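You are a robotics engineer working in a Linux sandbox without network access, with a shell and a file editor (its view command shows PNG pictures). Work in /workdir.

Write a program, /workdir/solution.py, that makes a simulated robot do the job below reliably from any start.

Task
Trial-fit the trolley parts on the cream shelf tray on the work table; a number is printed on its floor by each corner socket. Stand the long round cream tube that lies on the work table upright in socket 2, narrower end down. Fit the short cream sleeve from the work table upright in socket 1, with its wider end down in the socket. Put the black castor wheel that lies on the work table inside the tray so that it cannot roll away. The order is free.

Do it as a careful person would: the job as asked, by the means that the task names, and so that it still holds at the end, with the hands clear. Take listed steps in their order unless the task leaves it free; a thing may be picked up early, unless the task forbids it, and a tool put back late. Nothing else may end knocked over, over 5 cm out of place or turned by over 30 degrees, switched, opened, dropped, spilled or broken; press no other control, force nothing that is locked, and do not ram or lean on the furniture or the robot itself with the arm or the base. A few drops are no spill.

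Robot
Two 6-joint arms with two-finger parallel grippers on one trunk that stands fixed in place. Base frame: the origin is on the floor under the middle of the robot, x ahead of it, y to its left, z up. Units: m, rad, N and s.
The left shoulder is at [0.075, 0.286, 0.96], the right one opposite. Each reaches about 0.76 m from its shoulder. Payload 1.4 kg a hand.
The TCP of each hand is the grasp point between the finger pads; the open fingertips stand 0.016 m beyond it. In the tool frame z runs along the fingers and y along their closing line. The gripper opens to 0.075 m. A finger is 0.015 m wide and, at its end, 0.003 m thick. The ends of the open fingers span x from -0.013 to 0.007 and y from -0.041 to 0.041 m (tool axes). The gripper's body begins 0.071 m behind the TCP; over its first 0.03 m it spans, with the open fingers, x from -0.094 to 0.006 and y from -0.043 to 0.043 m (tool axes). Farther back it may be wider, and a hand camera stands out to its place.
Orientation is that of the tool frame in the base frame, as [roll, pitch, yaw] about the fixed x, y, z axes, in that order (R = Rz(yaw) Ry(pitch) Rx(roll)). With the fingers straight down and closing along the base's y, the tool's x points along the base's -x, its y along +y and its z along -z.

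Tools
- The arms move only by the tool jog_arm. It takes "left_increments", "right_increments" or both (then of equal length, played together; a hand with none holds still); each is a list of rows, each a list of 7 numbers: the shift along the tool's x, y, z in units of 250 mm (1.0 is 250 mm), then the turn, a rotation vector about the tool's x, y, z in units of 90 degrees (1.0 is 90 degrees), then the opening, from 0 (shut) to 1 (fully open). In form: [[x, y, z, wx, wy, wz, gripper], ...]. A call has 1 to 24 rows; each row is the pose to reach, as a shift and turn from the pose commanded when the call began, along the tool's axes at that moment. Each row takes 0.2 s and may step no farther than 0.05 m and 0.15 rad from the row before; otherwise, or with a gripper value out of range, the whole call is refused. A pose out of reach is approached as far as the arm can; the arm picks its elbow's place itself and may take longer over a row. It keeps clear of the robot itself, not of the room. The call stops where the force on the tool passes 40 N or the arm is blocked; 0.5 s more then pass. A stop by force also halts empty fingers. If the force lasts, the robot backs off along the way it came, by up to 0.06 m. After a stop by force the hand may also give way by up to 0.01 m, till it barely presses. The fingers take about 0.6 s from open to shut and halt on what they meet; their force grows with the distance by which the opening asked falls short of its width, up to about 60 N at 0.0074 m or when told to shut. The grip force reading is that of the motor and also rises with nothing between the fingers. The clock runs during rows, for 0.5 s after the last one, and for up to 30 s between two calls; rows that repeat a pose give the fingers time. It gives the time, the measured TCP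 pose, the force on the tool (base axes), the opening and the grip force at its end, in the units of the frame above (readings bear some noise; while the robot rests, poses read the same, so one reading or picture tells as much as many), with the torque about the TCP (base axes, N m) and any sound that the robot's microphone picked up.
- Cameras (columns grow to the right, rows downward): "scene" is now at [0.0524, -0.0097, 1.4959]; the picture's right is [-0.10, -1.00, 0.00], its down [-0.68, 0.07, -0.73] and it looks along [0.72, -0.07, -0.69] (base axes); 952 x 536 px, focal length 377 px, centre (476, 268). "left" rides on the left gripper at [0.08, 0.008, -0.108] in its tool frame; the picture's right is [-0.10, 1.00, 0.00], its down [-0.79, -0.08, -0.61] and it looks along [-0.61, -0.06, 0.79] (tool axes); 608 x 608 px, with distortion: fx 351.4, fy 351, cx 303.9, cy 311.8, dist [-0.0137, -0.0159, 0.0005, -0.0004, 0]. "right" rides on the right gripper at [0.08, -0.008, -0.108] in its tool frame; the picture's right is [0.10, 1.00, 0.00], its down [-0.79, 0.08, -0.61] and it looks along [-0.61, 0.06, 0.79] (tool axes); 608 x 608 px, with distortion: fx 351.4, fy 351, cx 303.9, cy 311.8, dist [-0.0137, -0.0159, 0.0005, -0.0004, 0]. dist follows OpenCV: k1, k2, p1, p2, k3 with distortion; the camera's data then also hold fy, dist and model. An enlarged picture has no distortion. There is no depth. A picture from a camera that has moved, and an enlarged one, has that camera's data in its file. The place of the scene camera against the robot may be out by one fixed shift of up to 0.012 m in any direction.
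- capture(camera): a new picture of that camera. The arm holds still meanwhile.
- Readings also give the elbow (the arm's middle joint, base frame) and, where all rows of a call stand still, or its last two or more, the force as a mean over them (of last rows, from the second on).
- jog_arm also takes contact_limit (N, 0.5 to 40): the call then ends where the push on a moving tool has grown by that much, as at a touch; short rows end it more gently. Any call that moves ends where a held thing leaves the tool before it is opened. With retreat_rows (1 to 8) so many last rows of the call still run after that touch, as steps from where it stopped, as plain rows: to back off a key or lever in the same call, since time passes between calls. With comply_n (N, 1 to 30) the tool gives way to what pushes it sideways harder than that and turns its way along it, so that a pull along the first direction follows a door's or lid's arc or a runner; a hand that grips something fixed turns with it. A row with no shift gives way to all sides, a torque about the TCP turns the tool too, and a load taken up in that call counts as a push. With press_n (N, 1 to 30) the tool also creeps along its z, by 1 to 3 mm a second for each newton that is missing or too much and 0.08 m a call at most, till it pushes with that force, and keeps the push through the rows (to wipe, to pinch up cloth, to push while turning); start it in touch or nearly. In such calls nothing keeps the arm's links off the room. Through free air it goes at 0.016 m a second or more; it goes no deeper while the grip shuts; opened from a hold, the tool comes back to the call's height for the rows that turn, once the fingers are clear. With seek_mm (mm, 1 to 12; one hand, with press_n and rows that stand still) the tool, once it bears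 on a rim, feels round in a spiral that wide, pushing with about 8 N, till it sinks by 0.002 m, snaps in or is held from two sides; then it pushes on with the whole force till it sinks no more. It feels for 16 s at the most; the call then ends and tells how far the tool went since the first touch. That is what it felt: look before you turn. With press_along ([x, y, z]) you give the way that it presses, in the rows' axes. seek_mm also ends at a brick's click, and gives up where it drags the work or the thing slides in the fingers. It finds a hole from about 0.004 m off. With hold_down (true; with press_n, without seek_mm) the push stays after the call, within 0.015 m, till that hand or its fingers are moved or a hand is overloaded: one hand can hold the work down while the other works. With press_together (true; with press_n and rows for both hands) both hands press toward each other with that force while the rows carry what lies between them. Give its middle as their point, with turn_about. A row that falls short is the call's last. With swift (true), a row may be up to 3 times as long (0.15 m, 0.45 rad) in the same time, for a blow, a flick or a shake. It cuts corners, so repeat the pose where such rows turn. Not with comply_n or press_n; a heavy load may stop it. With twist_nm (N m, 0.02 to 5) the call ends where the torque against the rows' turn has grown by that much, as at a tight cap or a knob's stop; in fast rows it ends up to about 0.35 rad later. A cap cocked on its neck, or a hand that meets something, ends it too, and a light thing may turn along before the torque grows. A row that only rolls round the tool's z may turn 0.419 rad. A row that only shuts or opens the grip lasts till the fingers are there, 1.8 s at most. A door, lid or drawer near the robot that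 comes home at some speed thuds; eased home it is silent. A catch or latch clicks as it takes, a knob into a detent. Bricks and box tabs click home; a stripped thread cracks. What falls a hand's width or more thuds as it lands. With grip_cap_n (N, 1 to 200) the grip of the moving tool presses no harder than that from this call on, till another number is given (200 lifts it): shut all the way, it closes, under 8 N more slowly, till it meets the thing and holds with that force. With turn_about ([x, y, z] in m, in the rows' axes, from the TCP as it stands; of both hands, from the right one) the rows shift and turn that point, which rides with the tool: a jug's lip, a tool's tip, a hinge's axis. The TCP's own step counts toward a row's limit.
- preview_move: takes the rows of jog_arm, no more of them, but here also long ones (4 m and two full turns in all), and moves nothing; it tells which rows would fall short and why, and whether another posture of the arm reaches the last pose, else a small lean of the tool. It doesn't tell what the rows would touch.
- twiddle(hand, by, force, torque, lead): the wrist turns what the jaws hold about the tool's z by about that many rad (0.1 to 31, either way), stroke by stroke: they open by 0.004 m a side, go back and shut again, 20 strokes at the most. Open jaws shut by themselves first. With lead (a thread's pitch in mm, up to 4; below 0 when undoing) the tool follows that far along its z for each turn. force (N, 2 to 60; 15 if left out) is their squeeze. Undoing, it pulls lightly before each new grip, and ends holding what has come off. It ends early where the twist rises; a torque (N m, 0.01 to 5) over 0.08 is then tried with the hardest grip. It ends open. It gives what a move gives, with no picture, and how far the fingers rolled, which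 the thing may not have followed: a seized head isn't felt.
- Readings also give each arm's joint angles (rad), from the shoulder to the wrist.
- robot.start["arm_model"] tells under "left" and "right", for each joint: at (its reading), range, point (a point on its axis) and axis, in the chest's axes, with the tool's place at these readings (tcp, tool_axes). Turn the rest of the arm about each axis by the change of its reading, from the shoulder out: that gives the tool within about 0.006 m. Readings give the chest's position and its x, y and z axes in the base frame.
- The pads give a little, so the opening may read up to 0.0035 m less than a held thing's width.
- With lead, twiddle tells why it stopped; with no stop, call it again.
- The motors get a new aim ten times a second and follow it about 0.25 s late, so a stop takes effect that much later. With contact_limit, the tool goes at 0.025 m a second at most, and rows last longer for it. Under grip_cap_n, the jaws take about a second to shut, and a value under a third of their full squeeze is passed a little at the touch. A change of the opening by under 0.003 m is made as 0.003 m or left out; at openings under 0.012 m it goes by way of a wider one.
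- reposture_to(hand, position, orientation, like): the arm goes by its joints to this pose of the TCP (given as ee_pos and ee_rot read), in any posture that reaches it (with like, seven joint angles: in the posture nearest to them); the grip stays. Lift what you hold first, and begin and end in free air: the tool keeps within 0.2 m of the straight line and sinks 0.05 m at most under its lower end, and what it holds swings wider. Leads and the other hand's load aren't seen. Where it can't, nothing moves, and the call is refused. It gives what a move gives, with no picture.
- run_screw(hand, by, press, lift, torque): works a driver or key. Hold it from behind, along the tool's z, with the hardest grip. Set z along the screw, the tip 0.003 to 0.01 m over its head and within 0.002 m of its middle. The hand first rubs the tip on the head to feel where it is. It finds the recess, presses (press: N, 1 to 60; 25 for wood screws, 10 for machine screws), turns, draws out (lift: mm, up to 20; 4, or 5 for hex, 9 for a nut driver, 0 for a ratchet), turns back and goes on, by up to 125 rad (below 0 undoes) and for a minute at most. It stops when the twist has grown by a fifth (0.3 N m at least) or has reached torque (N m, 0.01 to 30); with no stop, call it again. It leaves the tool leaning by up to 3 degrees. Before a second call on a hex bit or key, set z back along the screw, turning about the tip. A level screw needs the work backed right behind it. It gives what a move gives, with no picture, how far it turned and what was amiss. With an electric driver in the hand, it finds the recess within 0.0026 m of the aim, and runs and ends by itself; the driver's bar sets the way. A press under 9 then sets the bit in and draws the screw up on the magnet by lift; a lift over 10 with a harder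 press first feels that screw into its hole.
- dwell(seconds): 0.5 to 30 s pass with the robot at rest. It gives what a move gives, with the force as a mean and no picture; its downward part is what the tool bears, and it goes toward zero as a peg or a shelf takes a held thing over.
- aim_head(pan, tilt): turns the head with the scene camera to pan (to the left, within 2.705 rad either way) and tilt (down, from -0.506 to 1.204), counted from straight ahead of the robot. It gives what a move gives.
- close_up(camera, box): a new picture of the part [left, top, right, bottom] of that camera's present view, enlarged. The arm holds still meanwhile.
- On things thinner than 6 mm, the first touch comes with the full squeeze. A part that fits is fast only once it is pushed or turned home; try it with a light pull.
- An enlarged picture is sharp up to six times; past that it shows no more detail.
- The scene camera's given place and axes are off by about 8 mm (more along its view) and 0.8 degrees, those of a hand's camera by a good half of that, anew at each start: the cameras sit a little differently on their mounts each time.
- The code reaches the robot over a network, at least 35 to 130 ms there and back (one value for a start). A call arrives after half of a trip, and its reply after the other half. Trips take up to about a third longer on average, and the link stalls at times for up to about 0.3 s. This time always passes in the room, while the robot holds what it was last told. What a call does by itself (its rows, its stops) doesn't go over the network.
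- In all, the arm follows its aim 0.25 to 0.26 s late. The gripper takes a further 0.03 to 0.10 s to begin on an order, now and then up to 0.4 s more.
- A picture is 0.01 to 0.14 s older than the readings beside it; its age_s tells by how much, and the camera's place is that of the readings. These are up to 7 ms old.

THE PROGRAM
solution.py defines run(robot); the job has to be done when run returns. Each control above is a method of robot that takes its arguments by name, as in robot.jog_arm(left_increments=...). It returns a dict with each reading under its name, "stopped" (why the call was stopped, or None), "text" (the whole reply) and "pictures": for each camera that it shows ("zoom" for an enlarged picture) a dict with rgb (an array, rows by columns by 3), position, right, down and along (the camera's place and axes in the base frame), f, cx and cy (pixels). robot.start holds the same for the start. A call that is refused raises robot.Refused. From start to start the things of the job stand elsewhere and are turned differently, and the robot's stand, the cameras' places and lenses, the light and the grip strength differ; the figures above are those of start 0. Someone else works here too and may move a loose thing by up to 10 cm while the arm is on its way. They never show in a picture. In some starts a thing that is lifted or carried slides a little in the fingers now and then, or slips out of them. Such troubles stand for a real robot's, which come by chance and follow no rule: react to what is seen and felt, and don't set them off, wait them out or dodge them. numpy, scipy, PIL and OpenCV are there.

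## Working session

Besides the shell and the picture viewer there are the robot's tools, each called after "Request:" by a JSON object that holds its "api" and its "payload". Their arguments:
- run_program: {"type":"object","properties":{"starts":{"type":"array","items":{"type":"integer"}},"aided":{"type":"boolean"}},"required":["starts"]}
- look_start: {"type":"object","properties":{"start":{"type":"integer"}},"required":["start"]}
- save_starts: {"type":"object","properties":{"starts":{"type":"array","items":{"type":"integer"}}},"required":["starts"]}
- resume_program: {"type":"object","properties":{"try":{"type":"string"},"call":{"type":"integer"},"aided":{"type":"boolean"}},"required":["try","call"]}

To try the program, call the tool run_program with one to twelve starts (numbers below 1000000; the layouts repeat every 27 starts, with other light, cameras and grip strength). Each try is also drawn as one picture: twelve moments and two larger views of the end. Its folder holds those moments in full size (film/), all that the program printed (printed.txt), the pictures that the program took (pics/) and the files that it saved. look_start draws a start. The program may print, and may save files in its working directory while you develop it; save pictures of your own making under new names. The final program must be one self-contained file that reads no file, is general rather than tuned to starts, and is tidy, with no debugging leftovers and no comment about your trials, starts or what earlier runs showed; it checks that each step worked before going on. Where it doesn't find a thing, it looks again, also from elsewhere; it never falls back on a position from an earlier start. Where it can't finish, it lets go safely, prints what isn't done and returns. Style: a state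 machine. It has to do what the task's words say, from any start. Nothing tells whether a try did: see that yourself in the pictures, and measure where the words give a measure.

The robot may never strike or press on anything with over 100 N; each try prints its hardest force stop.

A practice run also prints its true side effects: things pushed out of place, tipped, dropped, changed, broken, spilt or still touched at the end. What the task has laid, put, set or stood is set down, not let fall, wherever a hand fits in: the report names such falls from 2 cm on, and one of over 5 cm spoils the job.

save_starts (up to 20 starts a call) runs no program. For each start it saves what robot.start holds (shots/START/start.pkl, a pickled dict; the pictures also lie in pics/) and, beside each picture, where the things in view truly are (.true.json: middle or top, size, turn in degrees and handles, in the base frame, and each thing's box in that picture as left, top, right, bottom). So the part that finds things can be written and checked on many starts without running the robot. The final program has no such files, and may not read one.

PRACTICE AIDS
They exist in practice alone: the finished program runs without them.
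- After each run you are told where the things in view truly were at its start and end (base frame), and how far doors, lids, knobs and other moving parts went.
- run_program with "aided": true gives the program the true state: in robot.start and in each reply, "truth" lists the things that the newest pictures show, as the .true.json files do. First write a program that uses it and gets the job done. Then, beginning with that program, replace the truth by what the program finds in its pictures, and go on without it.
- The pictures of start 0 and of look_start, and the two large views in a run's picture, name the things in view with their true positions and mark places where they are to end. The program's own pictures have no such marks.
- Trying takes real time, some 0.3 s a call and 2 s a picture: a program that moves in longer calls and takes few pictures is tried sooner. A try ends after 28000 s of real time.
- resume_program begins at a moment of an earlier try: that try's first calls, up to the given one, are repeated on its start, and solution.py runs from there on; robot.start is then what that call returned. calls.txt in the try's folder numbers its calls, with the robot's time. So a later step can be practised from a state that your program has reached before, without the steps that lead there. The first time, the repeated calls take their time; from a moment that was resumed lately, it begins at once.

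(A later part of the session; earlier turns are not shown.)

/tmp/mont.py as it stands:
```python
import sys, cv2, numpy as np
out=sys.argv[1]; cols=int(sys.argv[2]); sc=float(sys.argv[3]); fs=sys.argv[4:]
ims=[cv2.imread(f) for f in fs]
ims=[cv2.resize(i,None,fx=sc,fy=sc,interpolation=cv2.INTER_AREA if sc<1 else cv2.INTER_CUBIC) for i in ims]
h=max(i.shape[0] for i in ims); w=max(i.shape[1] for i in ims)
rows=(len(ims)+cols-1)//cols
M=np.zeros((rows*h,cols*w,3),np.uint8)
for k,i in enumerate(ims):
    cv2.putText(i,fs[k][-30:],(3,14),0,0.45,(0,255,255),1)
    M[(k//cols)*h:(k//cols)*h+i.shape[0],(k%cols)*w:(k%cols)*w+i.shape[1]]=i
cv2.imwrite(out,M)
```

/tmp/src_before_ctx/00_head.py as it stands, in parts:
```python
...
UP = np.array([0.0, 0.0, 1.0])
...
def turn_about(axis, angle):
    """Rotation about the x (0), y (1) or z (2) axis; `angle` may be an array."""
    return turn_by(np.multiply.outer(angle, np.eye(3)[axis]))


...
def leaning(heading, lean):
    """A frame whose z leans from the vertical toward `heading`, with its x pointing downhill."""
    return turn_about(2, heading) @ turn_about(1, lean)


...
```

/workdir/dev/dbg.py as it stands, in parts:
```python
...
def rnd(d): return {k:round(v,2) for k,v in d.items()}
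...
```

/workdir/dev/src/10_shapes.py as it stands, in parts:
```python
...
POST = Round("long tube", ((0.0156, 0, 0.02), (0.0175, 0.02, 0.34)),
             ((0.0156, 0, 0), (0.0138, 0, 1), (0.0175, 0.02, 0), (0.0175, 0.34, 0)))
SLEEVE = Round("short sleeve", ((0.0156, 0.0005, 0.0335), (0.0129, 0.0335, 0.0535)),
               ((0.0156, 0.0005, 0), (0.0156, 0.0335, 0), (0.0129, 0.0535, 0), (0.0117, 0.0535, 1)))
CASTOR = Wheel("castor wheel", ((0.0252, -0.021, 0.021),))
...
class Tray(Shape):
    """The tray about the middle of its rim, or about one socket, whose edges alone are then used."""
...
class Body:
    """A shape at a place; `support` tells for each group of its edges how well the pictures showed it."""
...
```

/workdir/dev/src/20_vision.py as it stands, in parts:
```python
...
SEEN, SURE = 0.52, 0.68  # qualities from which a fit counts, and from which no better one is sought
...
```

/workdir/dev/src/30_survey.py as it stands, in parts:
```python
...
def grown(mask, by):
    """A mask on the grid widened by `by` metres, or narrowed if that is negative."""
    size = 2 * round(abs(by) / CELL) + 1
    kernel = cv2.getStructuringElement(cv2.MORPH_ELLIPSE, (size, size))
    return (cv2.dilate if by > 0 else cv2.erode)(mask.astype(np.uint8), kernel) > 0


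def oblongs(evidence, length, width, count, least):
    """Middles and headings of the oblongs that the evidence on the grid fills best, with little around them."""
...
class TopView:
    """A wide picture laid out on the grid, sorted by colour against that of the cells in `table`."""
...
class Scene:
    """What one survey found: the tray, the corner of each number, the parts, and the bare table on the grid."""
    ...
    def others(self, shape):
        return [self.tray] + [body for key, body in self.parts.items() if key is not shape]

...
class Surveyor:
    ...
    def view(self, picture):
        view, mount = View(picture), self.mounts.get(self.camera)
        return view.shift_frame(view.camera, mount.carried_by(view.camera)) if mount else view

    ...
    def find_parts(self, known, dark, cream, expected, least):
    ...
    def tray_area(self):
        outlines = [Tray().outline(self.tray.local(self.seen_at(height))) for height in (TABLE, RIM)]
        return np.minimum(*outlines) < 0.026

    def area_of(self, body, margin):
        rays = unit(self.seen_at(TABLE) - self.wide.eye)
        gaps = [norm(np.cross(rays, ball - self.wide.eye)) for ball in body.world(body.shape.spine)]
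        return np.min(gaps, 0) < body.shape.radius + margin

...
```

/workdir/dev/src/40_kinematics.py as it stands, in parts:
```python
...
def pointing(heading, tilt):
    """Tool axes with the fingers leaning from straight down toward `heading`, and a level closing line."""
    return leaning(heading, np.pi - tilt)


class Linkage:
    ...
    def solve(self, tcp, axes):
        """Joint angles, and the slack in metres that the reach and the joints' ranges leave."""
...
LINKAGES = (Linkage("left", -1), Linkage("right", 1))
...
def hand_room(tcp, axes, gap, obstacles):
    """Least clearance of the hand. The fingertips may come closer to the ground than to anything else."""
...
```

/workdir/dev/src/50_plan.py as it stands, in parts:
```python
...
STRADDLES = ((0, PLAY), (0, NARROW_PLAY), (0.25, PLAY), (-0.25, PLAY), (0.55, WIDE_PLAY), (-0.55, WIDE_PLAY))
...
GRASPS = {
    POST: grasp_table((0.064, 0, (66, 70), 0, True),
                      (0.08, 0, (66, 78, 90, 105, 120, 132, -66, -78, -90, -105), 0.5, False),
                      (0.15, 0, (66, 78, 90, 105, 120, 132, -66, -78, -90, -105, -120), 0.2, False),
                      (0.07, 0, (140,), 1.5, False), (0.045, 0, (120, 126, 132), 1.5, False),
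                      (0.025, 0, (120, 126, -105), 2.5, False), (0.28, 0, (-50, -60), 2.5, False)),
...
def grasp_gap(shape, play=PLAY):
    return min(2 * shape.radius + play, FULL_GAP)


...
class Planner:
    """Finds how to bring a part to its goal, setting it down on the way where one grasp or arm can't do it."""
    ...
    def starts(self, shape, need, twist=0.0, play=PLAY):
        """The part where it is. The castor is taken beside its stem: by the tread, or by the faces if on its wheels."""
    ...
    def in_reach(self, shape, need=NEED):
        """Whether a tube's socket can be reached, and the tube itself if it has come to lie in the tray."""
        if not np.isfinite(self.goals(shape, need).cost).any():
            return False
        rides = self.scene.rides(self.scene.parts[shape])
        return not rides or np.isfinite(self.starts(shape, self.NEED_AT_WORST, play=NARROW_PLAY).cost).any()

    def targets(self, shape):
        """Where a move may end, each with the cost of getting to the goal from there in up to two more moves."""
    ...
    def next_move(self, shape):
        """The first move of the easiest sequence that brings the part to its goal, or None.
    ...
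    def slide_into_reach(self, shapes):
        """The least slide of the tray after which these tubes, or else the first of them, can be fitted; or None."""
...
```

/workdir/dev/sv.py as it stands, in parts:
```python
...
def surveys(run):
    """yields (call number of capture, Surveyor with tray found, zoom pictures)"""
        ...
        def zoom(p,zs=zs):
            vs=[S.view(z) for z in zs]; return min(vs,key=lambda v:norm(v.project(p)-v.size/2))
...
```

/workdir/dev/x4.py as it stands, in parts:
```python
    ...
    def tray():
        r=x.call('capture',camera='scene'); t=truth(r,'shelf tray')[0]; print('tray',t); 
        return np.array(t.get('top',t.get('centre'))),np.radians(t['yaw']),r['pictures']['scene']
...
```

```bash
cd /workdir; ls runs/034_start1012 runs/034_start1012/pics | head -80; cut -c1-170 runs/034_start1012/calls.txt | sed -n 1,75p; cat dev/devtail.py; cat dev/dbg.py; cat dev/hh.py; cat dev/sv.py
```

```text
runs/034_start1012:
calls.txt
film
film.png
pics
printed.txt
solution.py

runs/034_start1012/pics:
000_left.json
000_left.png
000_right.json
000_right.png
000_scene.json
000_scene.png
012_scene.json
012_scene.png
013_zoom.json
013_zoom.png
014_zoom.json
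014_zoom.png
015_zoom.json
015_zoom.png
016_zoom.json
016_zoom.png
017_zoom.json
017_zoom.png
018_zoom.json
018_zoom.png
019_zoom.json
019_zoom.png
020_zoom.json
020_zoom.png
021_zoom.json
021_zoom.png
022_zoom.json
022_zoom.png
024_zoom.json
024_zoom.png
030_right.json
030_right.png
032_right.json
032_right.png
034_right.json
034_right.png
037_right.json
037_right.png
048_scene.json
048_scene.png
049_zoom.json
049_zoom.png
050_zoom.json
050_zoom.png
051_zoom.json
051_zoom.png
052_zoom.json
052_zoom.png
053_zoom.json
053_zoom.png
054_zoom.json
054_zoom.png
055_zoom.json
055_zoom.png
056_zoom.json
056_zoom.png
057_zoom.json
057_zoom.png
058_zoom.json
058_zoom.png
059_zoom.json
059_zoom.png
060_zoom.json
060_zoom.png
064_left.json
064_left.png
072_scene.json
072_scene.png
073_zoom.json
073_zoom.png
074_zoom.json
1 5.6 s jog_arm
2 11.1 s jog_arm
3 13.8 s jog_arm
4 19.2 s jog_arm
5 24.6 s jog_arm
6 25.3 s jog_arm
7 26.6 s aim_head
8 26.6 s capture
9 27.7 s close_up
10 27.8 s close_up
11 27.8 s close_up
12 27.9 s close_up
13 28.4 s close_up
14 28.8 s close_up
15 29.1 s close_up
16 29.5 s close_up
17 31.6 s close_up
18 31.6 s close_up
19 33.1 s close_up
20 39.6 s jog_arm
21 45.0 s jog_arm
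22 46.5 s jog_arm
23 46.6 s capture
24 48.0 s jog_arm
25 48.0 s capture
26 49.7 s jog_arm
27 49.8 s capture
28 51.4 s jog_arm
29 51.5 s capture
30 53.3 s jog_arm
31 55.7 s jog_arm
32 56.9 s jog_arm
33 59.0 s jog_arm
34 64.4 s jog_arm
35 69.3 s jog_arm
36 70.4 s aim_head
37 70.4 s capture
38 71.5 s close_up
39 71.5 s close_up
40 71.6 s close_up
41 71.7 s close_up
42 72.2 s close_up
43 72.6 s close_up
44 72.9 s close_up
45 73.3 s close_up
46 73.7 s close_up
47 74.1 s close_up
48 74.2 s close_up
49 74.6 s close_up
50 81.1 s jog_arm
51 83.8 s jog_arm
52 83.9 s capture
53 85.5 s jog_arm
54 87.6 s jog_arm
55 93.0 s jog_arm
56 94.4 s jog_arm
57 95.4 s aim_head
58 95.5 s capture
59 96.5 s close_up
60 96.5 s close_up
61 96.6 s close_up
62 96.7 s close_up
63 97.2 s close_up
64 97.4 s close_up
65 97.5 s close_up
66 97.9 s close_up
67 104.2 s jog_arm
68 106.8 s jog_arm
69 106.8 s capture
70 108.2 s jog_arm
71 110.4 s jog_arm
72 115.8 s jog_arm
73 117.1 s jog_arm
74 118.2 s aim_head
75 118.2 s capture


import time as _time, os as _os, traceback as _tb
_T={'truth':{}, 'n':0, 'calls':0,'t':0}
def mm(v): return (np.asarray(v)*1000).round(1).tolist()
def deg(v): return np.degrees(v).round(1).tolist()
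def log(*a,lvl=1):
    with open('log.txt','a') as f: print(f"[{_T['calls']}]"+('' if lvl==1 else '.'),*a,file=f)
def true_of(shape):
    t=_T['truth'].get({CASTOR:'castor wheel',SLEEVE:'short sleeve',POST:'trolley post'}[shape],{})
    return t.get('pivot',t.get('centre')),t.get('tilt',t.get('axis'))
def true_depth(shape):
    c,t=true_of(shape)
    return c and (round((RIM-c[2]+(0.17 if shape is POST else 0.0265))*1000,1),t,_T['truth'].get('shelf tray socket number %d'%SOCKET_NUMBER[shape],{}).get('top'))
def snap(view,bodies,blockers=()):
    im=cv2.resize(view.rgb[...,::-1].astype(np.uint8),None,fx=1.5,fy=1.5,interpolation=cv2.INTER_CUBIC)
    for b in bodies:
        if b:
            for p in visible_edges(view,b,blockers)[1]:
                cv2.circle(im,tuple(int(v) for v in np.round(((p+.5)*1.5-.5)*8)),6,(0,0,255),-1,cv2.LINE_AA,3)
    _os.makedirs('snap',exist_ok=True); _T['n']+=1
    cv2.imwrite(f"snap/{_T['calls']:03d}_{_T['n']%10}.jpg",im)
def report(job):
    sc=job.scene; T=_T['truth']
    log('tray',mm(sc.tray.origin),round(np.degrees(np.arctan2(sc.tray.rotation[1,0],sc.tray.rotation[0,0])),1),round(sc.tray.quality,2),sc.corners,"from home",mm(sc.tray.origin-job.tray_home.origin),deg(job.tray_home.turn_to(sc.tray)[2]),'true',T.get('shelf tray',{}).get('top'))
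    for sh,nm in ((CASTOR,'castor wheel'),(SLEEVE,'short sleeve'),(POST,'trolley post')):
        b=sc.parts.get(sh); t=T.get(nm,{})
        if not b: log('  ',nm,'NOT FOUND',t); continue
        c=b.world(sh.spine).mean(0); tc=t.get('pivot',t.get('centre'))
        log('  ',nm,mm(c),'q',round(b.quality,2),'lean',deg(b.lean),'head',deg(b.heading),'err',tc and mm(c-tc),t.get('tilt'),'DONE' if job.is_done(sh) else '', mm(b.origin-sc.socket(SOCKET_NUMBER[sh]).origin) if sh is not CASTOR else '')
class _R:
    def __init__(s,r): s._r=r; s.start=r.start; s.Refused=r.Refused
    def __getattr__(s,n):
        f=getattr(s._r,n)
        def g(**k):
            r=f(**k); _T['calls']+=1
            for t in r.get('truth',[]) or []: _T['truth'][t['name']]=t
            if r.get('stopped'): log('TEXT',r['stopped'])
            return r
        return g
_run=run
def run(robot):
    try: _run(_R(robot))
    except Exception: print(_tb.format_exc()[-900:])
def _dump(view,close,near,held,truth):
    import pickle
    f=lambda v:dict(rgb=v.rgb.astype(np.uint8),position=v.eye,right=v.axes[0],down=v.axes[1],along=v.axes[2],f=v.focal[0],fy=v.focal[1],cx=v.centre[0]+.5,cy=v.centre[1]+.5,dist=v.dist,gap=v.gap)
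    pickle.dump(dict(view=f(view),close=f(close),near=(near.origin,near.rotation,near.shape.corners[0]),held=(held.origin,held.rotation,held.shape.name),truth=truth),open(f"depth_{_T['calls']}.pkl",'wb'))
import json,glob,cv2,numpy as np,pickle,sys,time
exec(''.join(l for f in sorted(glob.glob('/workdir/dev/src/*.py')) for l in open(f) if '#DBG' not in l))
def loadpic(f):
    if not f.startswith('/'): f='/workdir/runs/'+f
    f=f.replace('.png','')
    d=json.load(open(f+'.json')); d['rgb']=cv2.imread(f+'.png')[...,::-1]; return d
def V(f): return View(loadpic(f))
def draw(view,bodies,blockers=(),scale=2,pad=15,size=None):
    allp=[visible_edges(view,b,blockers) for b in bodies if b is not None]
    P=np.vstack([a[1] for a in allp]+[np.zeros((0,2))])
    if len(P)==0: P=np.array([[0,0],view.size])
    lo=np.maximum(P.min(0)-pad,0).astype(int); hi=np.minimum(P.max(0)+pad,view.size).astype(int)
    if size: scale=size/max(hi-lo)
    im=cv2.resize(view.rgb[lo[1]:hi[1],lo[0]:hi[0],::-1].astype(np.uint8),None,fx=scale,fy=scale,interpolation=cv2.INTER_CUBIC)
    for a in allp:
        for p,n,s in zip(a[1],a[2],a[3]):
            q=(p-lo+0.5)*scale-0.5
            cv2.circle(im,tuple(int(v) for v in np.round(q*8)),8,(0,0,255) if s==0 else (255,0,0),-1,cv2.LINE_AA,3)
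    return im
def sheet(ims,out,cols=4,labels=None):
    h=max(i.shape[0] for i in ims); w=max(i.shape[1] for i in ims); rows=(len(ims)+cols-1)//cols
    M=np.zeros((rows*h,cols*w,3),np.uint8)
    for k,i in enumerate(ims):
        M[(k//cols)*h:(k//cols)*h+i.shape[0],(k%cols)*w:(k%cols)*w+i.shape[1]]=i
        if labels: cv2.putText(M,str(labels[k]),((k%cols)*w+3,(k//cols)*h+14),0,0.5,(0,255,255),1)
    cv2.imwrite(out,M)
def Rz(a): return turn_by([0,0,a])
def rnd(d): return {k:round(v,2) for k,v in d.items()}
np.set_printoptions(precision=4,suppress=True,linewidth=160)
from dbg import *
import os,re
def hand(run,num,side):
    """picture, calibrated camera in tool, tool as read"""
    p=loadpic(f'/workdir/runs/{run}/pics/{num:03d}_{side}.png'); v=View(p)
    s=1 if side=='left' else -1
    R=np.array([[-.1*s,1,0],[-.79,-.08*s,-.61],[-.61,-.06*s,.79]]); u,_,vt=np.linalg.svd(R); R=u@vt
    cam=pose([.08,.008*s,-.108],R.T); toolR=v.axes.T@R; tool=pose(v.eye-toolR@cam.origin,toolR)
    v0=View(loadpic(f'/workdir/runs/{run}/pics/000_{side}.png')); v0.shift_frame(v0.camera,cam)
    g=[Body(Fingers(.075), d * v0.axes[2], np.eye(3)) for d in (0, -0.007, 0.007, -0.014, 0.014)]
    f=locate([v0], g, 0.018, 0.006, 0.006, tries=3, grain=0.001)
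    return p,cam.inside(f),tool
def picnum(run,call):
    """number of the picture taken by a call"""
    calls=[l.split() for l in open(f'/workdir/runs/{run}/calls.txt')]
    k=sum(1 for c in calls[:call] if c[3] in('capture','close_up'))
    fs=[f for f in sorted(glob.glob(f'/workdir/runs/{run}/pics/*.png')) if not os.path.basename(f).startswith('000')]
    b=os.path.basename(fs[k-1])[:-4].split('_'); return int(b[0]),b[1]
from dbg import *
import os,re
def surveys(run):
    """yields (call number of capture, Surveyor with tray found, zoom pictures)"""
    files=[f for f in sorted(glob.glob(f'/workdir/runs/{run}/pics/*.png')) if not os.path.basename(f).startswith('000')]
    calls=[l.split() for l in open(f'/workdir/runs/{run}/calls.txt')]
    pc=[i+1 for i,c in enumerate(calls) if c[3] in('capture','close_up')]
    S=Surveyor(None)
    for k,f in enumerate(files):
        if not f.endswith('_scene.png'): continue
        zs=[]
        for g in files[k+1:]:
            if not g.endswith('_zoom.png'): break
            zs.append(loadpic(g))
        pic=loadpic(f); S.camera='scene'; S.wide=S.view(pic)
        def zoom(p,zs=zs):
            vs=[S.view(z) for z in zs]; return min(vs,key=lambda v:norm(v.project(p)-v.size/2))
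        S.zoom=zoom
        if S.find_tray():
            S.wide=S.view(pic); yield pc[k],pc[k]+len(zs),S
def logged(run,call):
    L=open(f'/workdir/runs/{run}/log.txt').read().split('\n'); out={}
    for i,l in enumerate(L):
        m=re.match(r'\[(\d+)\] tray',l)
        if m and int(m.group(1))>=call:
            return L[i:i+4]
```

```bash
cd /workdir; P=runs/034_start1012/pics; python3 /tmp/mont.py /tmp/m1.png 3 0.7 $P/030_right.png $P/034_right.png $P/037_right.png $P/064_left.png $(ls $P/*_left.png $P/*_right.png | sort | sed -n 8,9p); ls $P | grep -v zoom | grep png | tr '\n' ' '; echo; ls runs/034_start1015/pics | grep -v zoom | grep png | tr '\n' ' '
```

```text
000_left.png 000_right.png 000_scene.png 012_scene.png 030_right.png 032_right.png 034_right.png 037_right.png 048_scene.png 064_left.png 072_scene.png 084_left.png 092_scene.png 104_left.png 111_scene.png 123_left.png 129_scene.png 140_left.png 145_scene.png 160_right.png 176_scene.png 188_left.png 190_left.png 192_left.png 194_left.png 197_left.png 199_left.png 214_scene.png 227_right.png 229_right.png 231_right.png 233_right.png 237_right.png 241_right.png 245_right.png 247_right.png 250_right.png 254_right.png 257_right.png 260_right.png 263_right.png 269_right.png 278_scene.png 291_right.png 306_scene.png 317_right.png 319_right.png 323_right.png 326_right.png 329_right.png 344_scene.png 356_left.png 358_left.png 360_left.png 363_left.png 366_left.png 370_left.png 372_left.png 375_left.png 381_left.png 389_scene.png 397_left.png 403_scene.png 410_left.png 415_scene.png 423_left.png 429_scene.png 436_left.png 441_scene.png 449_left.png 455_scene.png 462_left.png 467_scene.png 475_left.png 481_scene.png 488_left.png 493_scene.png 501_left.png 507_scene.png 517_right.png 531_scene.png 
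000_left.png 000_right.png 000_scene.png 010_scene.png 029_right.png 031_right.png 034_right.png 036_right.png 059_scene.png 080_left.png 098_scene.png 110_left.png 113_left.png 117_left.png 120_left.png 123_left.png 139_scene.png 153_right.png 155_right.png 157_right.png 161_right.png 164_right.png 166_right.png 169_right.png 179_scene.png 198_left.png 201_left.png 204_left.png 207_left.png 211_left.png 224_scene.png 237_left.png 239_left.png 241_left.png 244_left.png 249_left.png 251_left.png 254_left.png 260_left.png 263_left.png 272_scene.png 286_left.png 299_scene.png 
```

View /tmp/m1.png

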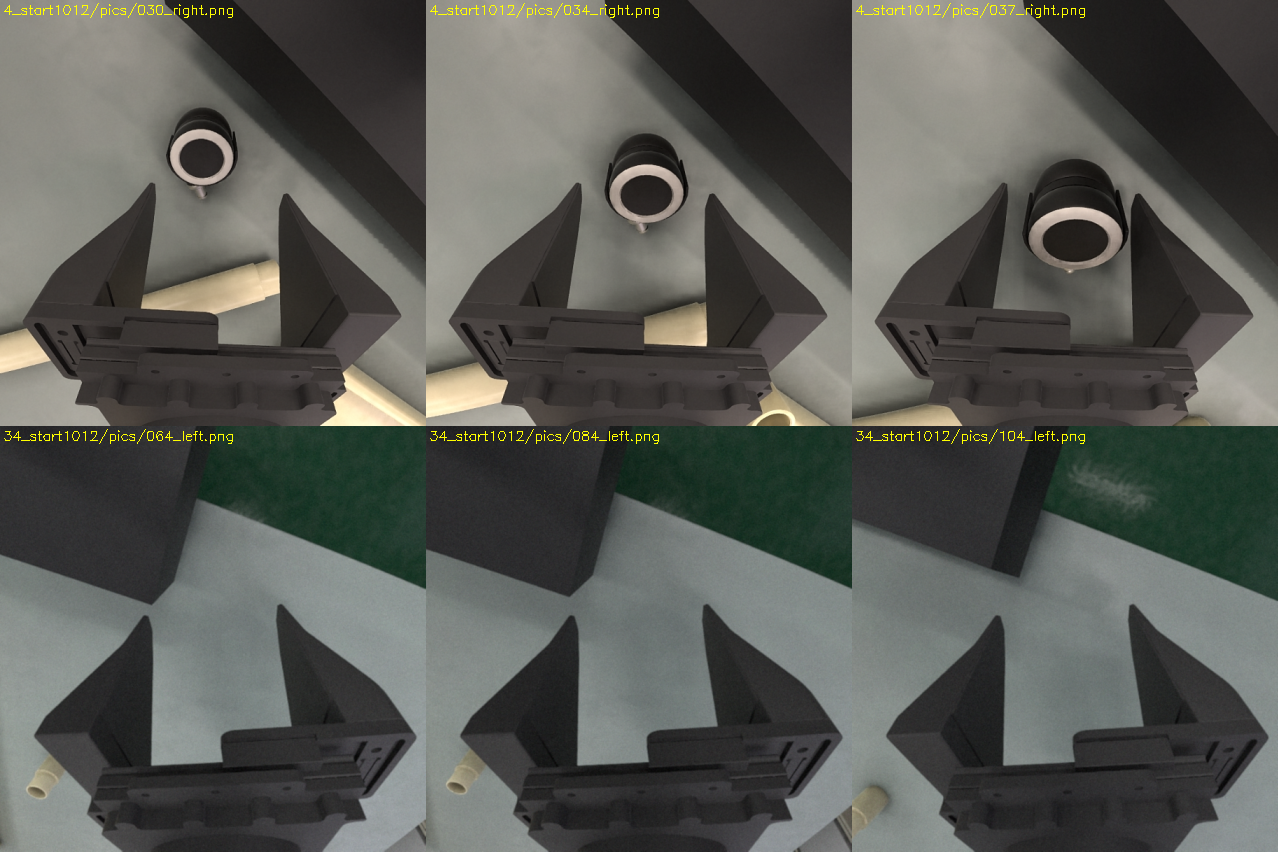

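```bash
cd /workdir; P=runs/034_start1012/pics; python3 /tmp/mont.py /tmp/m1.png 3 0.45 $P/048_scene.png $P/05[3-9]_zoom.png $P/060_zoom.png; cat > dev/t24.py <<'E'
from sv import *
run=sys.argv[1]; want=[int(a) for a in sys.argv[2:]]
for c0,c1,S in surveys(run):
    if want and c0 not in want:
        if c0>max(want): break
        continue
    top=TopView(S.wide); area=S.tray_area()
    print(c0,c1,'tray',S.tray.origin)
    print(' dark oblongs',[m.round(3).tolist() for m,h in oblongs(top.dark,.045,.045,8,.1)])
    parts=S.find_parts({},top.dark,top.cream&~area,{},SEEN)
    for k,b in parts.items(): print(' ',k.name,b.origin,round(b.quality,2),rnd(b.support),round(b.lean,2))
E
cd dev; python3 t24.py 034_start1012 37
```

```text
37 49 tray [0.5467 0.0419 0.805 ]
 dark oblongs [[0.144, -0.456], [0.144, 0.46], [0.736, -0.484], [0.144, -0.24], [0.144, -0.188], [0.144, -0.136], [0.144, -0.084], [0.144, -0.032]]
  castor wheel [0.1408 0.4632 0.7916] 0.57 {0: 0.67, 2: 1.0, 3: 0.04} 1.12
  long tube [ 0.2531 -0.2179  0.7763] 0.81 {0: 0.49, 1: 0.88, 2: 0.32, 3: 0.9, 4: 0.99, 5: 1.0, 6: 0.97, 7: 0.97} 1.57
  short sleeve [0.4544 0.3466 0.7607] 0.69 {0: 0.91, 1: 0.76, 2: 0.73, 3: 0.96, 4: 0.95, 5: 0.96, 6: 0.13, 7: 0.15} 0.0
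```

View /tmp/m1.png

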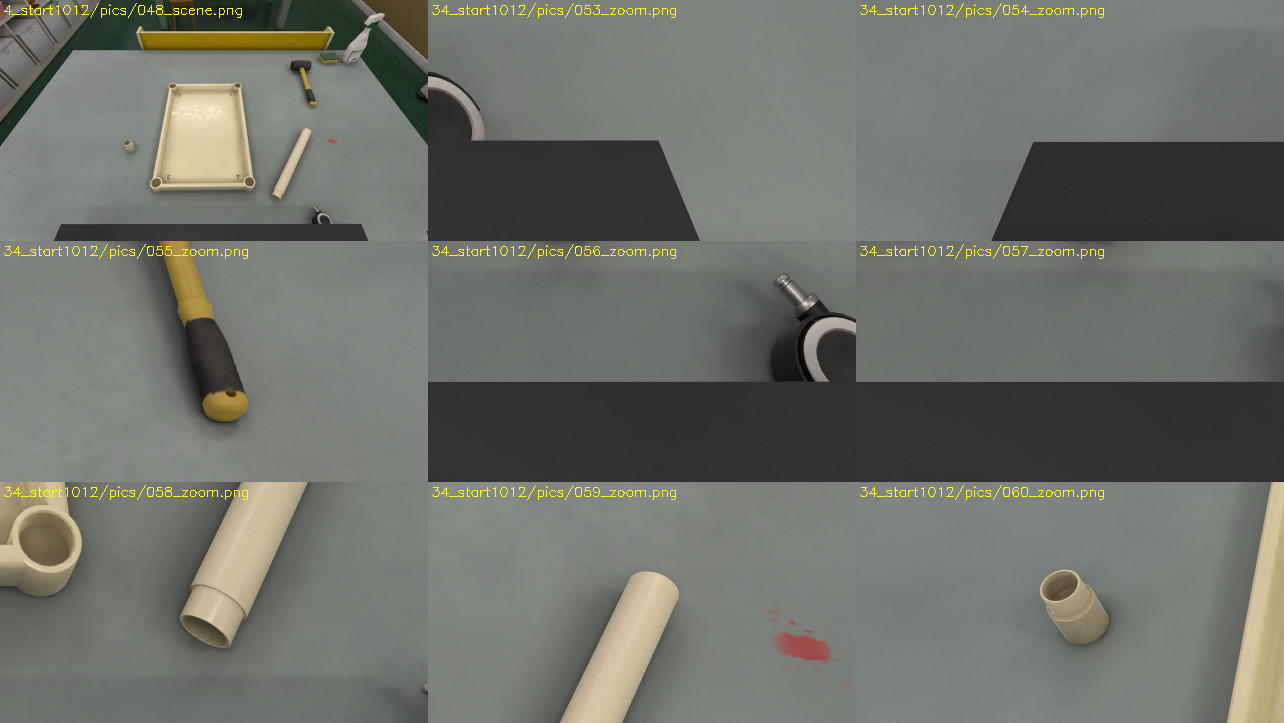

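```bash
cd /workdir; cat runs/*/printed.txt | grep -E "left the fingers|slid|sit right" | sort | uniq -c; ls -d runs/*_start* | wc -l; grep -l "left the fingers" runs/*/printed.txt | tr '\n' ' '; cd dev; python3 t24.py 034_start1015 | tail -32
```

```text
     10 carry_to_socket: the long tube doesn't sit right in the fingers
      1 carry_to_socket: the long tube left the fingers
      2 carry_to_socket: the short sleeve doesn't sit right in the fingers
      1 carry_to_socket: the short sleeve left the fingers
      1 line_up: the long tube doesn't sit right in the fingers
      1 line_up: the long tube left the fingers
      1 line_up: the short sleeve doesn't sit right in the fingers
      6 pick: the castor wheel left the fingers
     19 pick: the long tube left the fingers
      1 set_down: the castor wheel left the fingers
      6 set_down: the long tube left the fingers
     15 slide_tray: the fingers missed the tray's wall
      2 slide_tray: the left hand fell short of its way
122
runs/008_start22/printed.txt runs/015_start22/printed.txt runs/019_start2/printed.txt runs/022_start18/printed.txt runs/025_start80/printed.txt runs/027_start114/printed.txt runs/027_start124/printed.txt runs/027_start131/printed.txt runs/027_start134/printed.txt runs/028_start114/printed.txt runs/028_start9/printed.txt runs/029_start108/printed.txt runs/029_start13/printed.txt runs/029_start134/printed.txt runs/030_start107/printed.txt runs/030_start85/printed.txt runs/031_start1000/printed.txt runs/031_start1003/printed.txt runs/031_start1006/printed.txt runs/034_start1012/printed.txt runs/034_start1015/printed.txt runs/034_start1022/printed.txt runs/034_start1023/printed.txt 7 19 tray [0.5311 0.1848 0.805 ]
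 dark oblongs [[0.256, -0.204], [0.132, 0.712], [0.128, -0.712], [0.12, 0.56], [0.792, -0.348], [0.996, -0.324], [0.136, 0.464], [0.116, -0.54]]
  castor wheel [ 0.2579 -0.2052  0.7885] 0.59 {0: 0.57, 1: 0.24, 2: 0.47, 3: 0.8, 4: 0.89} 0.47
  long tube [ 0.3029 -0.0773  0.7757] 0.81 {0: 0.47, 1: 0.85, 2: 0.34, 3: 0.91, 4: 0.99, 5: 0.99, 6: 0.98, 7: 0.98} 1.57
  short sleeve [0.5107 0.4656 0.7604] 0.72 {0: 0.8, 1: 0.73, 2: 0.8, 3: 0.97, 4: 0.96, 5: 0.96, 6: 0.13, 7: 0.39} 0.01
46 56 tray [0.531  0.1848 0.805 ]
 dark oblongs [[0.396, 0.14], [0.132, 0.712], [0.128, -0.72], [0.792, -0.348], [0.12, 0.564], [0.996, -0.324], [0.116, -0.54], [0.136, 0.464]]
  castor wheel [0.3985 0.1407 0.7902] 0.73 {0: 0.73, 1: 0.62, 2: 0.46, 3: 0.9, 4: 0.95} 0.07
  long tube [ 0.2209 -0.084   0.777 ] 0.79 {0: 0.47, 1: 0.76, 2: 0.37, 3: 0.91, 4: 0.96, 5: 0.96, 6: 0.94, 7: 0.95} 1.57
  short sleeve [0.5107 0.4656 0.7605] 0.71 {0: 0.89, 1: 0.71, 2: 0.79, 3: 0.98, 4: 0.94, 5: 0.97, 6: 0.1, 7: 0.29} 0.0
77 85 tray [0.4764 0.1308 0.805 ]
 dark oblongs [[0.344, 0.088], [0.128, -0.716], [0.132, 0.716], [0.788, -0.348], [0.12, 0.544], [0.996, -0.324], [0.116, -0.54], [0.136, 0.464]]
  castor wheel [0.3441 0.0867 0.7904] 0.77 {0: 0.75, 1: 0.61, 2: 0.59, 3: 0.93, 4: 0.96} 0.08
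  long tube [ 0.2209 -0.084   0.7771] 0.78 {0: 0.45, 1: 0.69, 2: 0.38, 3: 0.94, 4: 0.95, 5: 0.98, 6: 0.94, 7: 0.95} 1.57
  short sleeve [0.5106 0.4655 0.7605] 0.71 {0: 0.85, 1: 0.71, 2: 0.82, 3: 0.97, 4: 0.95, 5: 0.97, 6: 0.12, 7: 0.26} 0.01
113 121 tray [0.477  0.1306 0.805 ]
 dark oblongs [[0.344, 0.088], [0.132, 0.712], [0.128, -0.716], [0.788, -0.348], [0.996, -0.324], [0.12, 0.58], [0.116, -0.54], [0.136, 0.464]]Traceback (most recent call last):
  File "/workdir/dev/t24.py", line 10, in <module>
    parts=S.find_parts({},top.dark,top.cream&~area,{},SEEN)
  File "<string>", line 709, in find_parts
  File "<string>", line 783, in find_part
  File "<string>", line 809, in sightings
  File "<string>", line 820, in scan_tray
  File "/workdir/dev/sv.py", line 17, in zoom
    vs=[S.view(z) for z in zs]; return min(vs,key=lambda v:norm(v.project(p)-v.size/2))
                           ^^
TypeError: 'float' object is not iterable
```

```bash
cd /workdir; P=runs/034_start1015/pics; ls $P | grep png | awk -F_ '$1>=161 && $1<=198' | tr '\n' ' '; python3 /tmp/mont.py /tmp/m1.png 4 0.34 $P/16[1469]_right.png $P/179_scene.png $P/18[4-9]_zoom.png $P/190_zoom.png $P/272_scene.png $P/299_scene.png
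```

```text
161_right.png 164_right.png 166_right.png 169_right.png 179_scene.png 180_zoom.png 181_zoom.png 182_zoom.png 183_zoom.png 184_zoom.png 185_zoom.png 186_zoom.png 187_zoom.png 188_zoom.png 189_zoom.png 190_zoom.png 191_zoom.png 192_zoom.png 198_left.png 
```

View /tmp/m1.png

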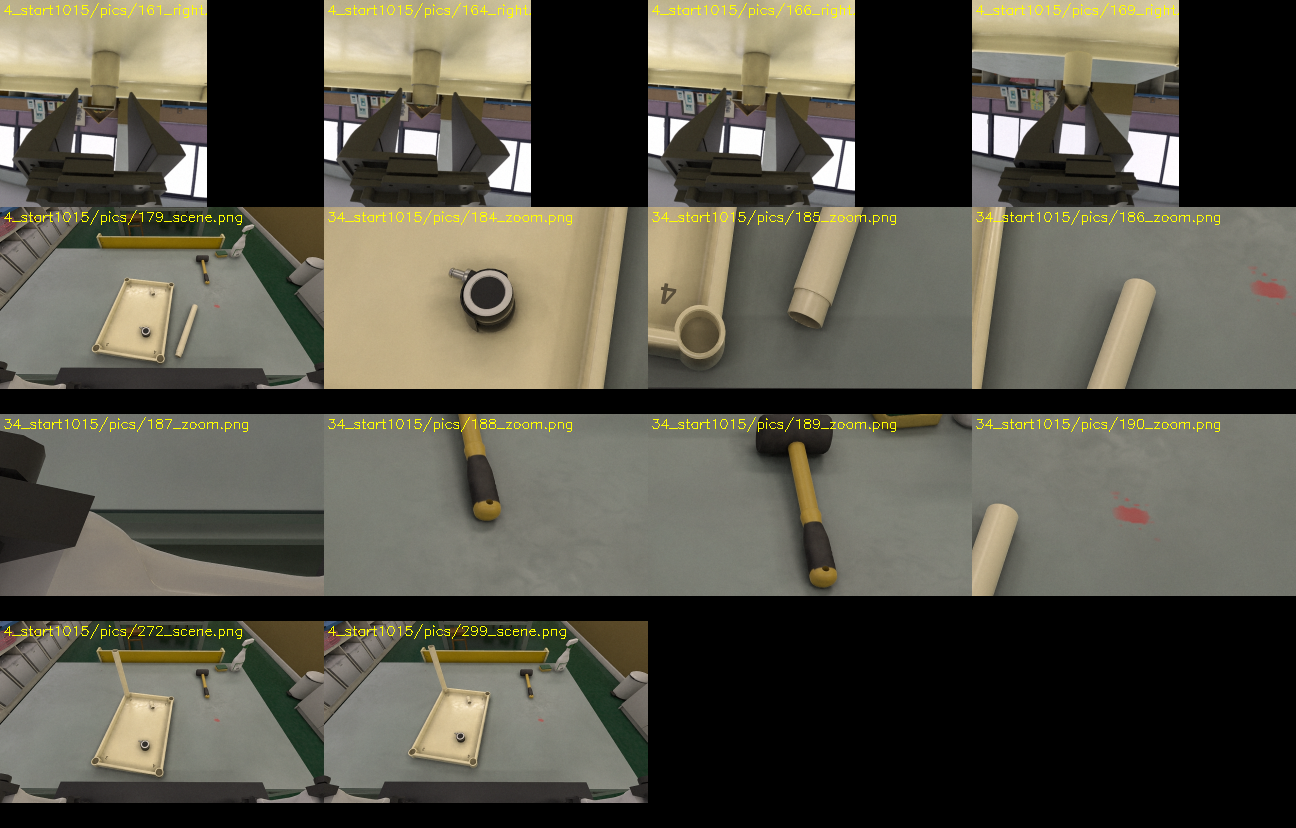

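```bash
cd /workdir/dev; python3 - <<'E'
s=open('sv.py').read()
s=s.replace("""def zoom(p,zs=zs):
            vs=[S.view(z) for z in zs]; return""","""def zoom(p,wider=1.0,zs=zs):
            vs=[S.view(z) for z in zs]; f=max(v.focal[0] for v in vs)
            vs=[v for v in vs if (v.focal[0]>0.7*f)==(wider<1.5)] or vs; return""")
open('sv.py','w').write(s)
E
cat > t25.py <<'E'
from sv import *
run=sys.argv[1]; want=[int(a) for a in sys.argv[2:]]
for c0,c1,S in surveys(run):
    if c0 not in want:
        print('skip',c0)
        if c0>max(want): break
        continue
    top=TopView(S.wide); area=S.tray_area()
    parts=S.find_parts({},top.dark,top.cream&~area,{},SEEN)
    bare=top.bare|area
    for b in parts.values(): bare|=S.area_of(b,.02)
    bare=grown(grown(bare,.008),-.008)
    print(c0,'tray',S.tray.origin)
    for k,b in parts.items(): print(' ',k.name,b.origin,round(b.quality,2),rnd(b.support),'lean',round(b.lean,2),'head',round(b.heading,2))
    pickle.dump(dict(tray=(S.tray.origin,S.tray.rotation),corners=S.corners,parts={k.name:(b.origin,b.rotation) for k,b in parts.items()},bare=bare),open(f'/tmp/scene_{run}_{c0}.pkl','wb'))
E
grep -n capture ../runs/034_start1015/calls.txt | sed -n 1,200p | wc -l; python3 t25.py 034_start1015 1000 2>&1 | tr '\n' ' '
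```

```text
40
skip 7 skip 46 skip 77 skip 113 skip 149 skip 190 skip 234 skip 259 
```

```bash
cd /workdir/dev; python3 t25.py 034_start1015 149 234 | grep -v skip; cat > sc.py <<'E'
from dbg import *
def load_scene(f):
    d=pickle.load(open(f,'rb')); N={s.name:s for s in (POST,SLEEVE,CASTOR)}
    return Scene(Body(Tray(),*d['tray']),d['corners'],{N[k]:Body(N[k],*v) for k,v in d['parts'].items()},d['bare'])
E
cat > t26.py <<'E'
from sc import *
sc=load_scene(sys.argv[1]); P=Planner(sc); sh=SLEEVE
print('in_reach',P.in_reach(sh))
np.set_printoptions(precision=1)
for st in STRADDLES:
  for need in (P.NEED,P.NEED_AT_WORST):
    c=P.starts(sh,need,*st).cost[0]
    print(st,need,[(a,GRASPS[sh][g][[0,2]].round(3).tolist(),round(c[a,g],1)) for a,g in zip(*np.nonzero(np.isfinite(c)))])
for pl,c in P.targets(sh):
    c=c.min(0); print('target',[(int(a),round(np.degrees(GRASPS[sh][g][2])),round(c[a,g],1)) for a,g in zip(*np.nonzero(np.isfinite(c)))])
print(P.next_move(sh) is not None, P.slide_into_reach([sh]) is not None)
E
python3 t26.py /tmp/scene_034_start1015_149.pkl
```

```text
149 tray [0.477  0.1306 0.805 ]
  castor wheel [0.3447 0.0865 0.7905] 0.76 {0: 0.74, 1: 0.6, 2: 0.59, 3: 0.93, 4: 0.96} lean 0.08 head -2.16
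  long tube [ 0.2208 -0.084   0.7772] 0.78 {0: 0.47, 1: 0.64, 2: 0.37, 3: 0.93, 4: 0.94, 5: 0.98, 6: 0.94, 7: 0.95} lean 1.57 head -0.41
  short sleeve [0.675  0.0732 0.785 ] 0.63 {0: 0.84, 1: 0.76, 2: 0.58, 3: 0.54, 4: 0.72, 5: 0.83, 6: 0.3, 7: 0.49} lean 1.6 head -2.84
234 tray [0.4798 0.1336 0.805 ]
  castor wheel [0.3486 0.0915 0.7904] 0.75 {0: 0.71, 1: 0.6, 2: 0.57, 3: 0.92, 4: 0.96} lean 0.08 head -2.15
  long tube [0.7526 0.256  0.785 ] 0.96 {6: 0.95, 7: 0.97} lean 0.0 head -2.87
in_reach False
(0, 0.028) 0.016 []
(0, 0.028) 0.008 []
(0, 0.014) 0.016 []
(0, 0.014) 0.008 []
(0.25, 0.028) 0.016 []
(0.25, 0.028) 0.008 []
(-0.25, 0.028) 0.016 []
(-0.25, 0.028) 0.008 []
(0.55, 0.04) 0.016 []
(0.55, 0.04) 0.008 []
(-0.55, 0.04) 0.016 []
(-0.55, 0.04) 0.008 []
target [(1, 54, np.float64(1.8))]
target [(0, 35, np.float64(6.4)), (0, 45, np.float64(6.4)), (0, 54, np.float64(6.6)), (0, 8, np.float64(7.5)), (0, 22, np.float64(7.2)), (0, 61, np.float64(20.1)), (1, 35, np.float64(6.7)), (1, 45, np.float64(6.6)), (1, 54, np.float64(6.7)), (1, 8, np.float64(8.1)), (1, 22, np.float64(7.7)), (1, 61, np.float64(14.0))]
target [(0, 45, np.float64(15.9)), (0, 54, np.float64(16.0)), (0, 61, np.float64(17.3)), (0, 75, np.float64(16.6)), (0, 90, np.float64(16.6)), (0, 105, np.float64(13.5)), (0, 120, np.float64(12.5)), (0, 135, np.float64(12.8)), (0, -75, np.float64(16.5)), (0, -90, np.float64(16.6)), (0, -105, np.float64(16.7)), (1, 45, np.float64(12.0)), (1, 54, np.float64(12.1)), (1, 61, np.float64(13.3)), (1, 75, np.float64(12.3)), (1, 90, np.float64(12.3)), (1, 105, np.float64(12.4)), (1, 120, np.float64(12.6)), (1, 135, np.float64(13.1)), (1, -75, np.float64(12.2)), (1, -90, np.float64(12.2)), (1, -105, np.float64(12.2))]
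False False
```

```bash
cd /workdir/dev; cat > t27.py <<'E'
from sc import *
sc=load_scene(sys.argv[1]); P=Planner(sc); sh=SLEEVE; part=sc.parts[sh]
fr=leaning(part.heading,part.lean)
for tw in (0,.25,-.25,.55,-.55):
 for tilt in (105,120,126,135,145,-105,-120,-135):
  for spin in (0,np.pi):
    ax=fr@turn_about(0,tw)@pointing(spin,np.radians(tilt)); tcp=part.origin+fr@(0.02*UP)
    if ax[2,2]>-.3: continue
    r=[]
    for L in LINKAGES:
        j,s=L.solve(tcp,ax); r.append(round(1000*float(s)))
    if max(r)>-10: print(tw,tilt,round(spin,1),r,'room',round(1000*float(hand_room(tcp,ax,grasp_gap(sh),sc.others(sh)))),LINKAGES[0].solve(tcp,ax)[0].round(2))
E
python3 t27.py /tmp/scene_034_start1015_149.pkl; cat t19.py | head -40
```

```text
from t4 import *
import collections
rng=np.random.default_rng(int(sys.argv[1])); N=int(sys.argv[2])
def gap(tray,b): return tray.distance(b.world(b.shape.skin)+0.004*UP).min()
def inside(sc,shape,roll):
    tray=sc.tray
    for _ in range(2000):
        c=tray.world(rng.uniform(-1,1,3)*Tray.CORNERS[2]); c[2]=FLOOR+shape.radius
        h=rng.uniform(0,2*np.pi)
        if roll==2: h=np.arctan2(tray.rotation[1,1],tray.rotation[0,1])+np.pi*rng.integers(2)
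        R=leaning(h,np.pi/2); b=Body(shape,c-shape.length/2*R[:,2],R)
        if gap(tray,b)<0.001 or (tray.shape.outline(tray.local(b.world(shape.spine)))>0).any(): continue
        d=R[:,1]*rng.choice([-1,1])*0.001
        while roll and gap(tray,b.moved(d))>0.0005: b=b.moved(d)
        return b
def propped(sc):
    tray=sc.tray
    for _ in range(5000):
        c=tray.world(rng.uniform(-1.2,1.2,3)*Tray.CORNERS[2]); h=rng.uniform(0,2*np.pi); best=None
        for slope in np.arange(-10,11)*.025:
            R=leaning(h,np.pi/2-slope); b=Body(POST,c*FLAT+.9*UP-.17*R[:,2],R)
            for _ in range(12):
                sk=b.world(POST.skin[::3]); b=b.moved(-UP*min(tray.distance(sk).min(),sk[:,2].min()-TABLE))
            z=b.world(.17*UP)[2]
            if best is None or z<best[0]: best=(z,b)
        if best[0]>.795: return best[1]
cnt=collections.Counter()
for s in range(27):
    base=scene_of(s)
    for shape,kind in ((POST,0),(POST,1),(POST,2),(POST,3),(SLEEVE,0),(SLEEVE,1),(SLEEVE,2)):
        for k in range(N):
            nb=propped(base) if kind==3 else inside(base,shape,kind)
            sc=replace(base,parts={shape:nb}); P=Planner(sc)
            k=next((i for i,st in enumerate(STRADDLES) if np.isfinite(P.starts(shape,P.NEED_AT_WORST,*st).cost).any()),None)
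            if k is None:
                far=min(norm((nb.world(shape.spine)-L.base)*FLAT).min() for L in LINKAGES)
                k='far' if far>.62 else 'X'
            cnt[shape.name[:2],kind,k]+=1
for key in sorted(cnt,key=str): print(key,cnt[key],end='; ')
```

```bash
cd /workdir/dev; sed -i 's/for tilt in (105,120,126,135,145,-105,-120,-135)/for tilt in (35,45,54,61,-35,-45,-54,-61)/' t27.py; python3 t27.py /tmp/scene_034_start1015_149.pkl
```

```text
0 -35 3.1 [34, 7] room -18 [0.5  1.2  0.97 0.16 2.22 0.52]
0 -45 3.1 [8, -24] room 8 [0.47 1.34 0.58 0.57 2.1  0.59]
0.25 -35 3.1 [57, -7] room -18 [ 0.46  1.11  1.19 -0.08  2.    0.3 ]
0.25 -45 3.1 [26, -37] room 8 [0.44 1.21 0.88 0.31 1.93 0.35]
0.25 -54 3.1 [-5, -67] room 10 [0.42 1.49 0.24 0.82 1.86 0.38]
-0.25 54 0 [-8, -129] room 8 [ 0.56  1.57  0.24  1.    2.15 -2.12]
-0.25 -35 3.1 [1, 12] room -18 [0.53 1.48 0.38 0.67 2.4  0.81]
0.55 -35 3.1 [70, -38] room -18 [ 0.4   1.07  1.3  -0.2   1.71  0.08]
0.55 -45 3.1 [38, -63] room 8 [0.4  1.15 1.01 0.18 1.69 0.1 ]
0.55 -54 3.1 [4, -87] room 10 [0.39 1.37 0.49 0.65 1.67 0.11]
-0.55 -35 3.1 [-55, 5] room -21 [0.55 1.53 0.24 1.12 2.53 1.27]
```

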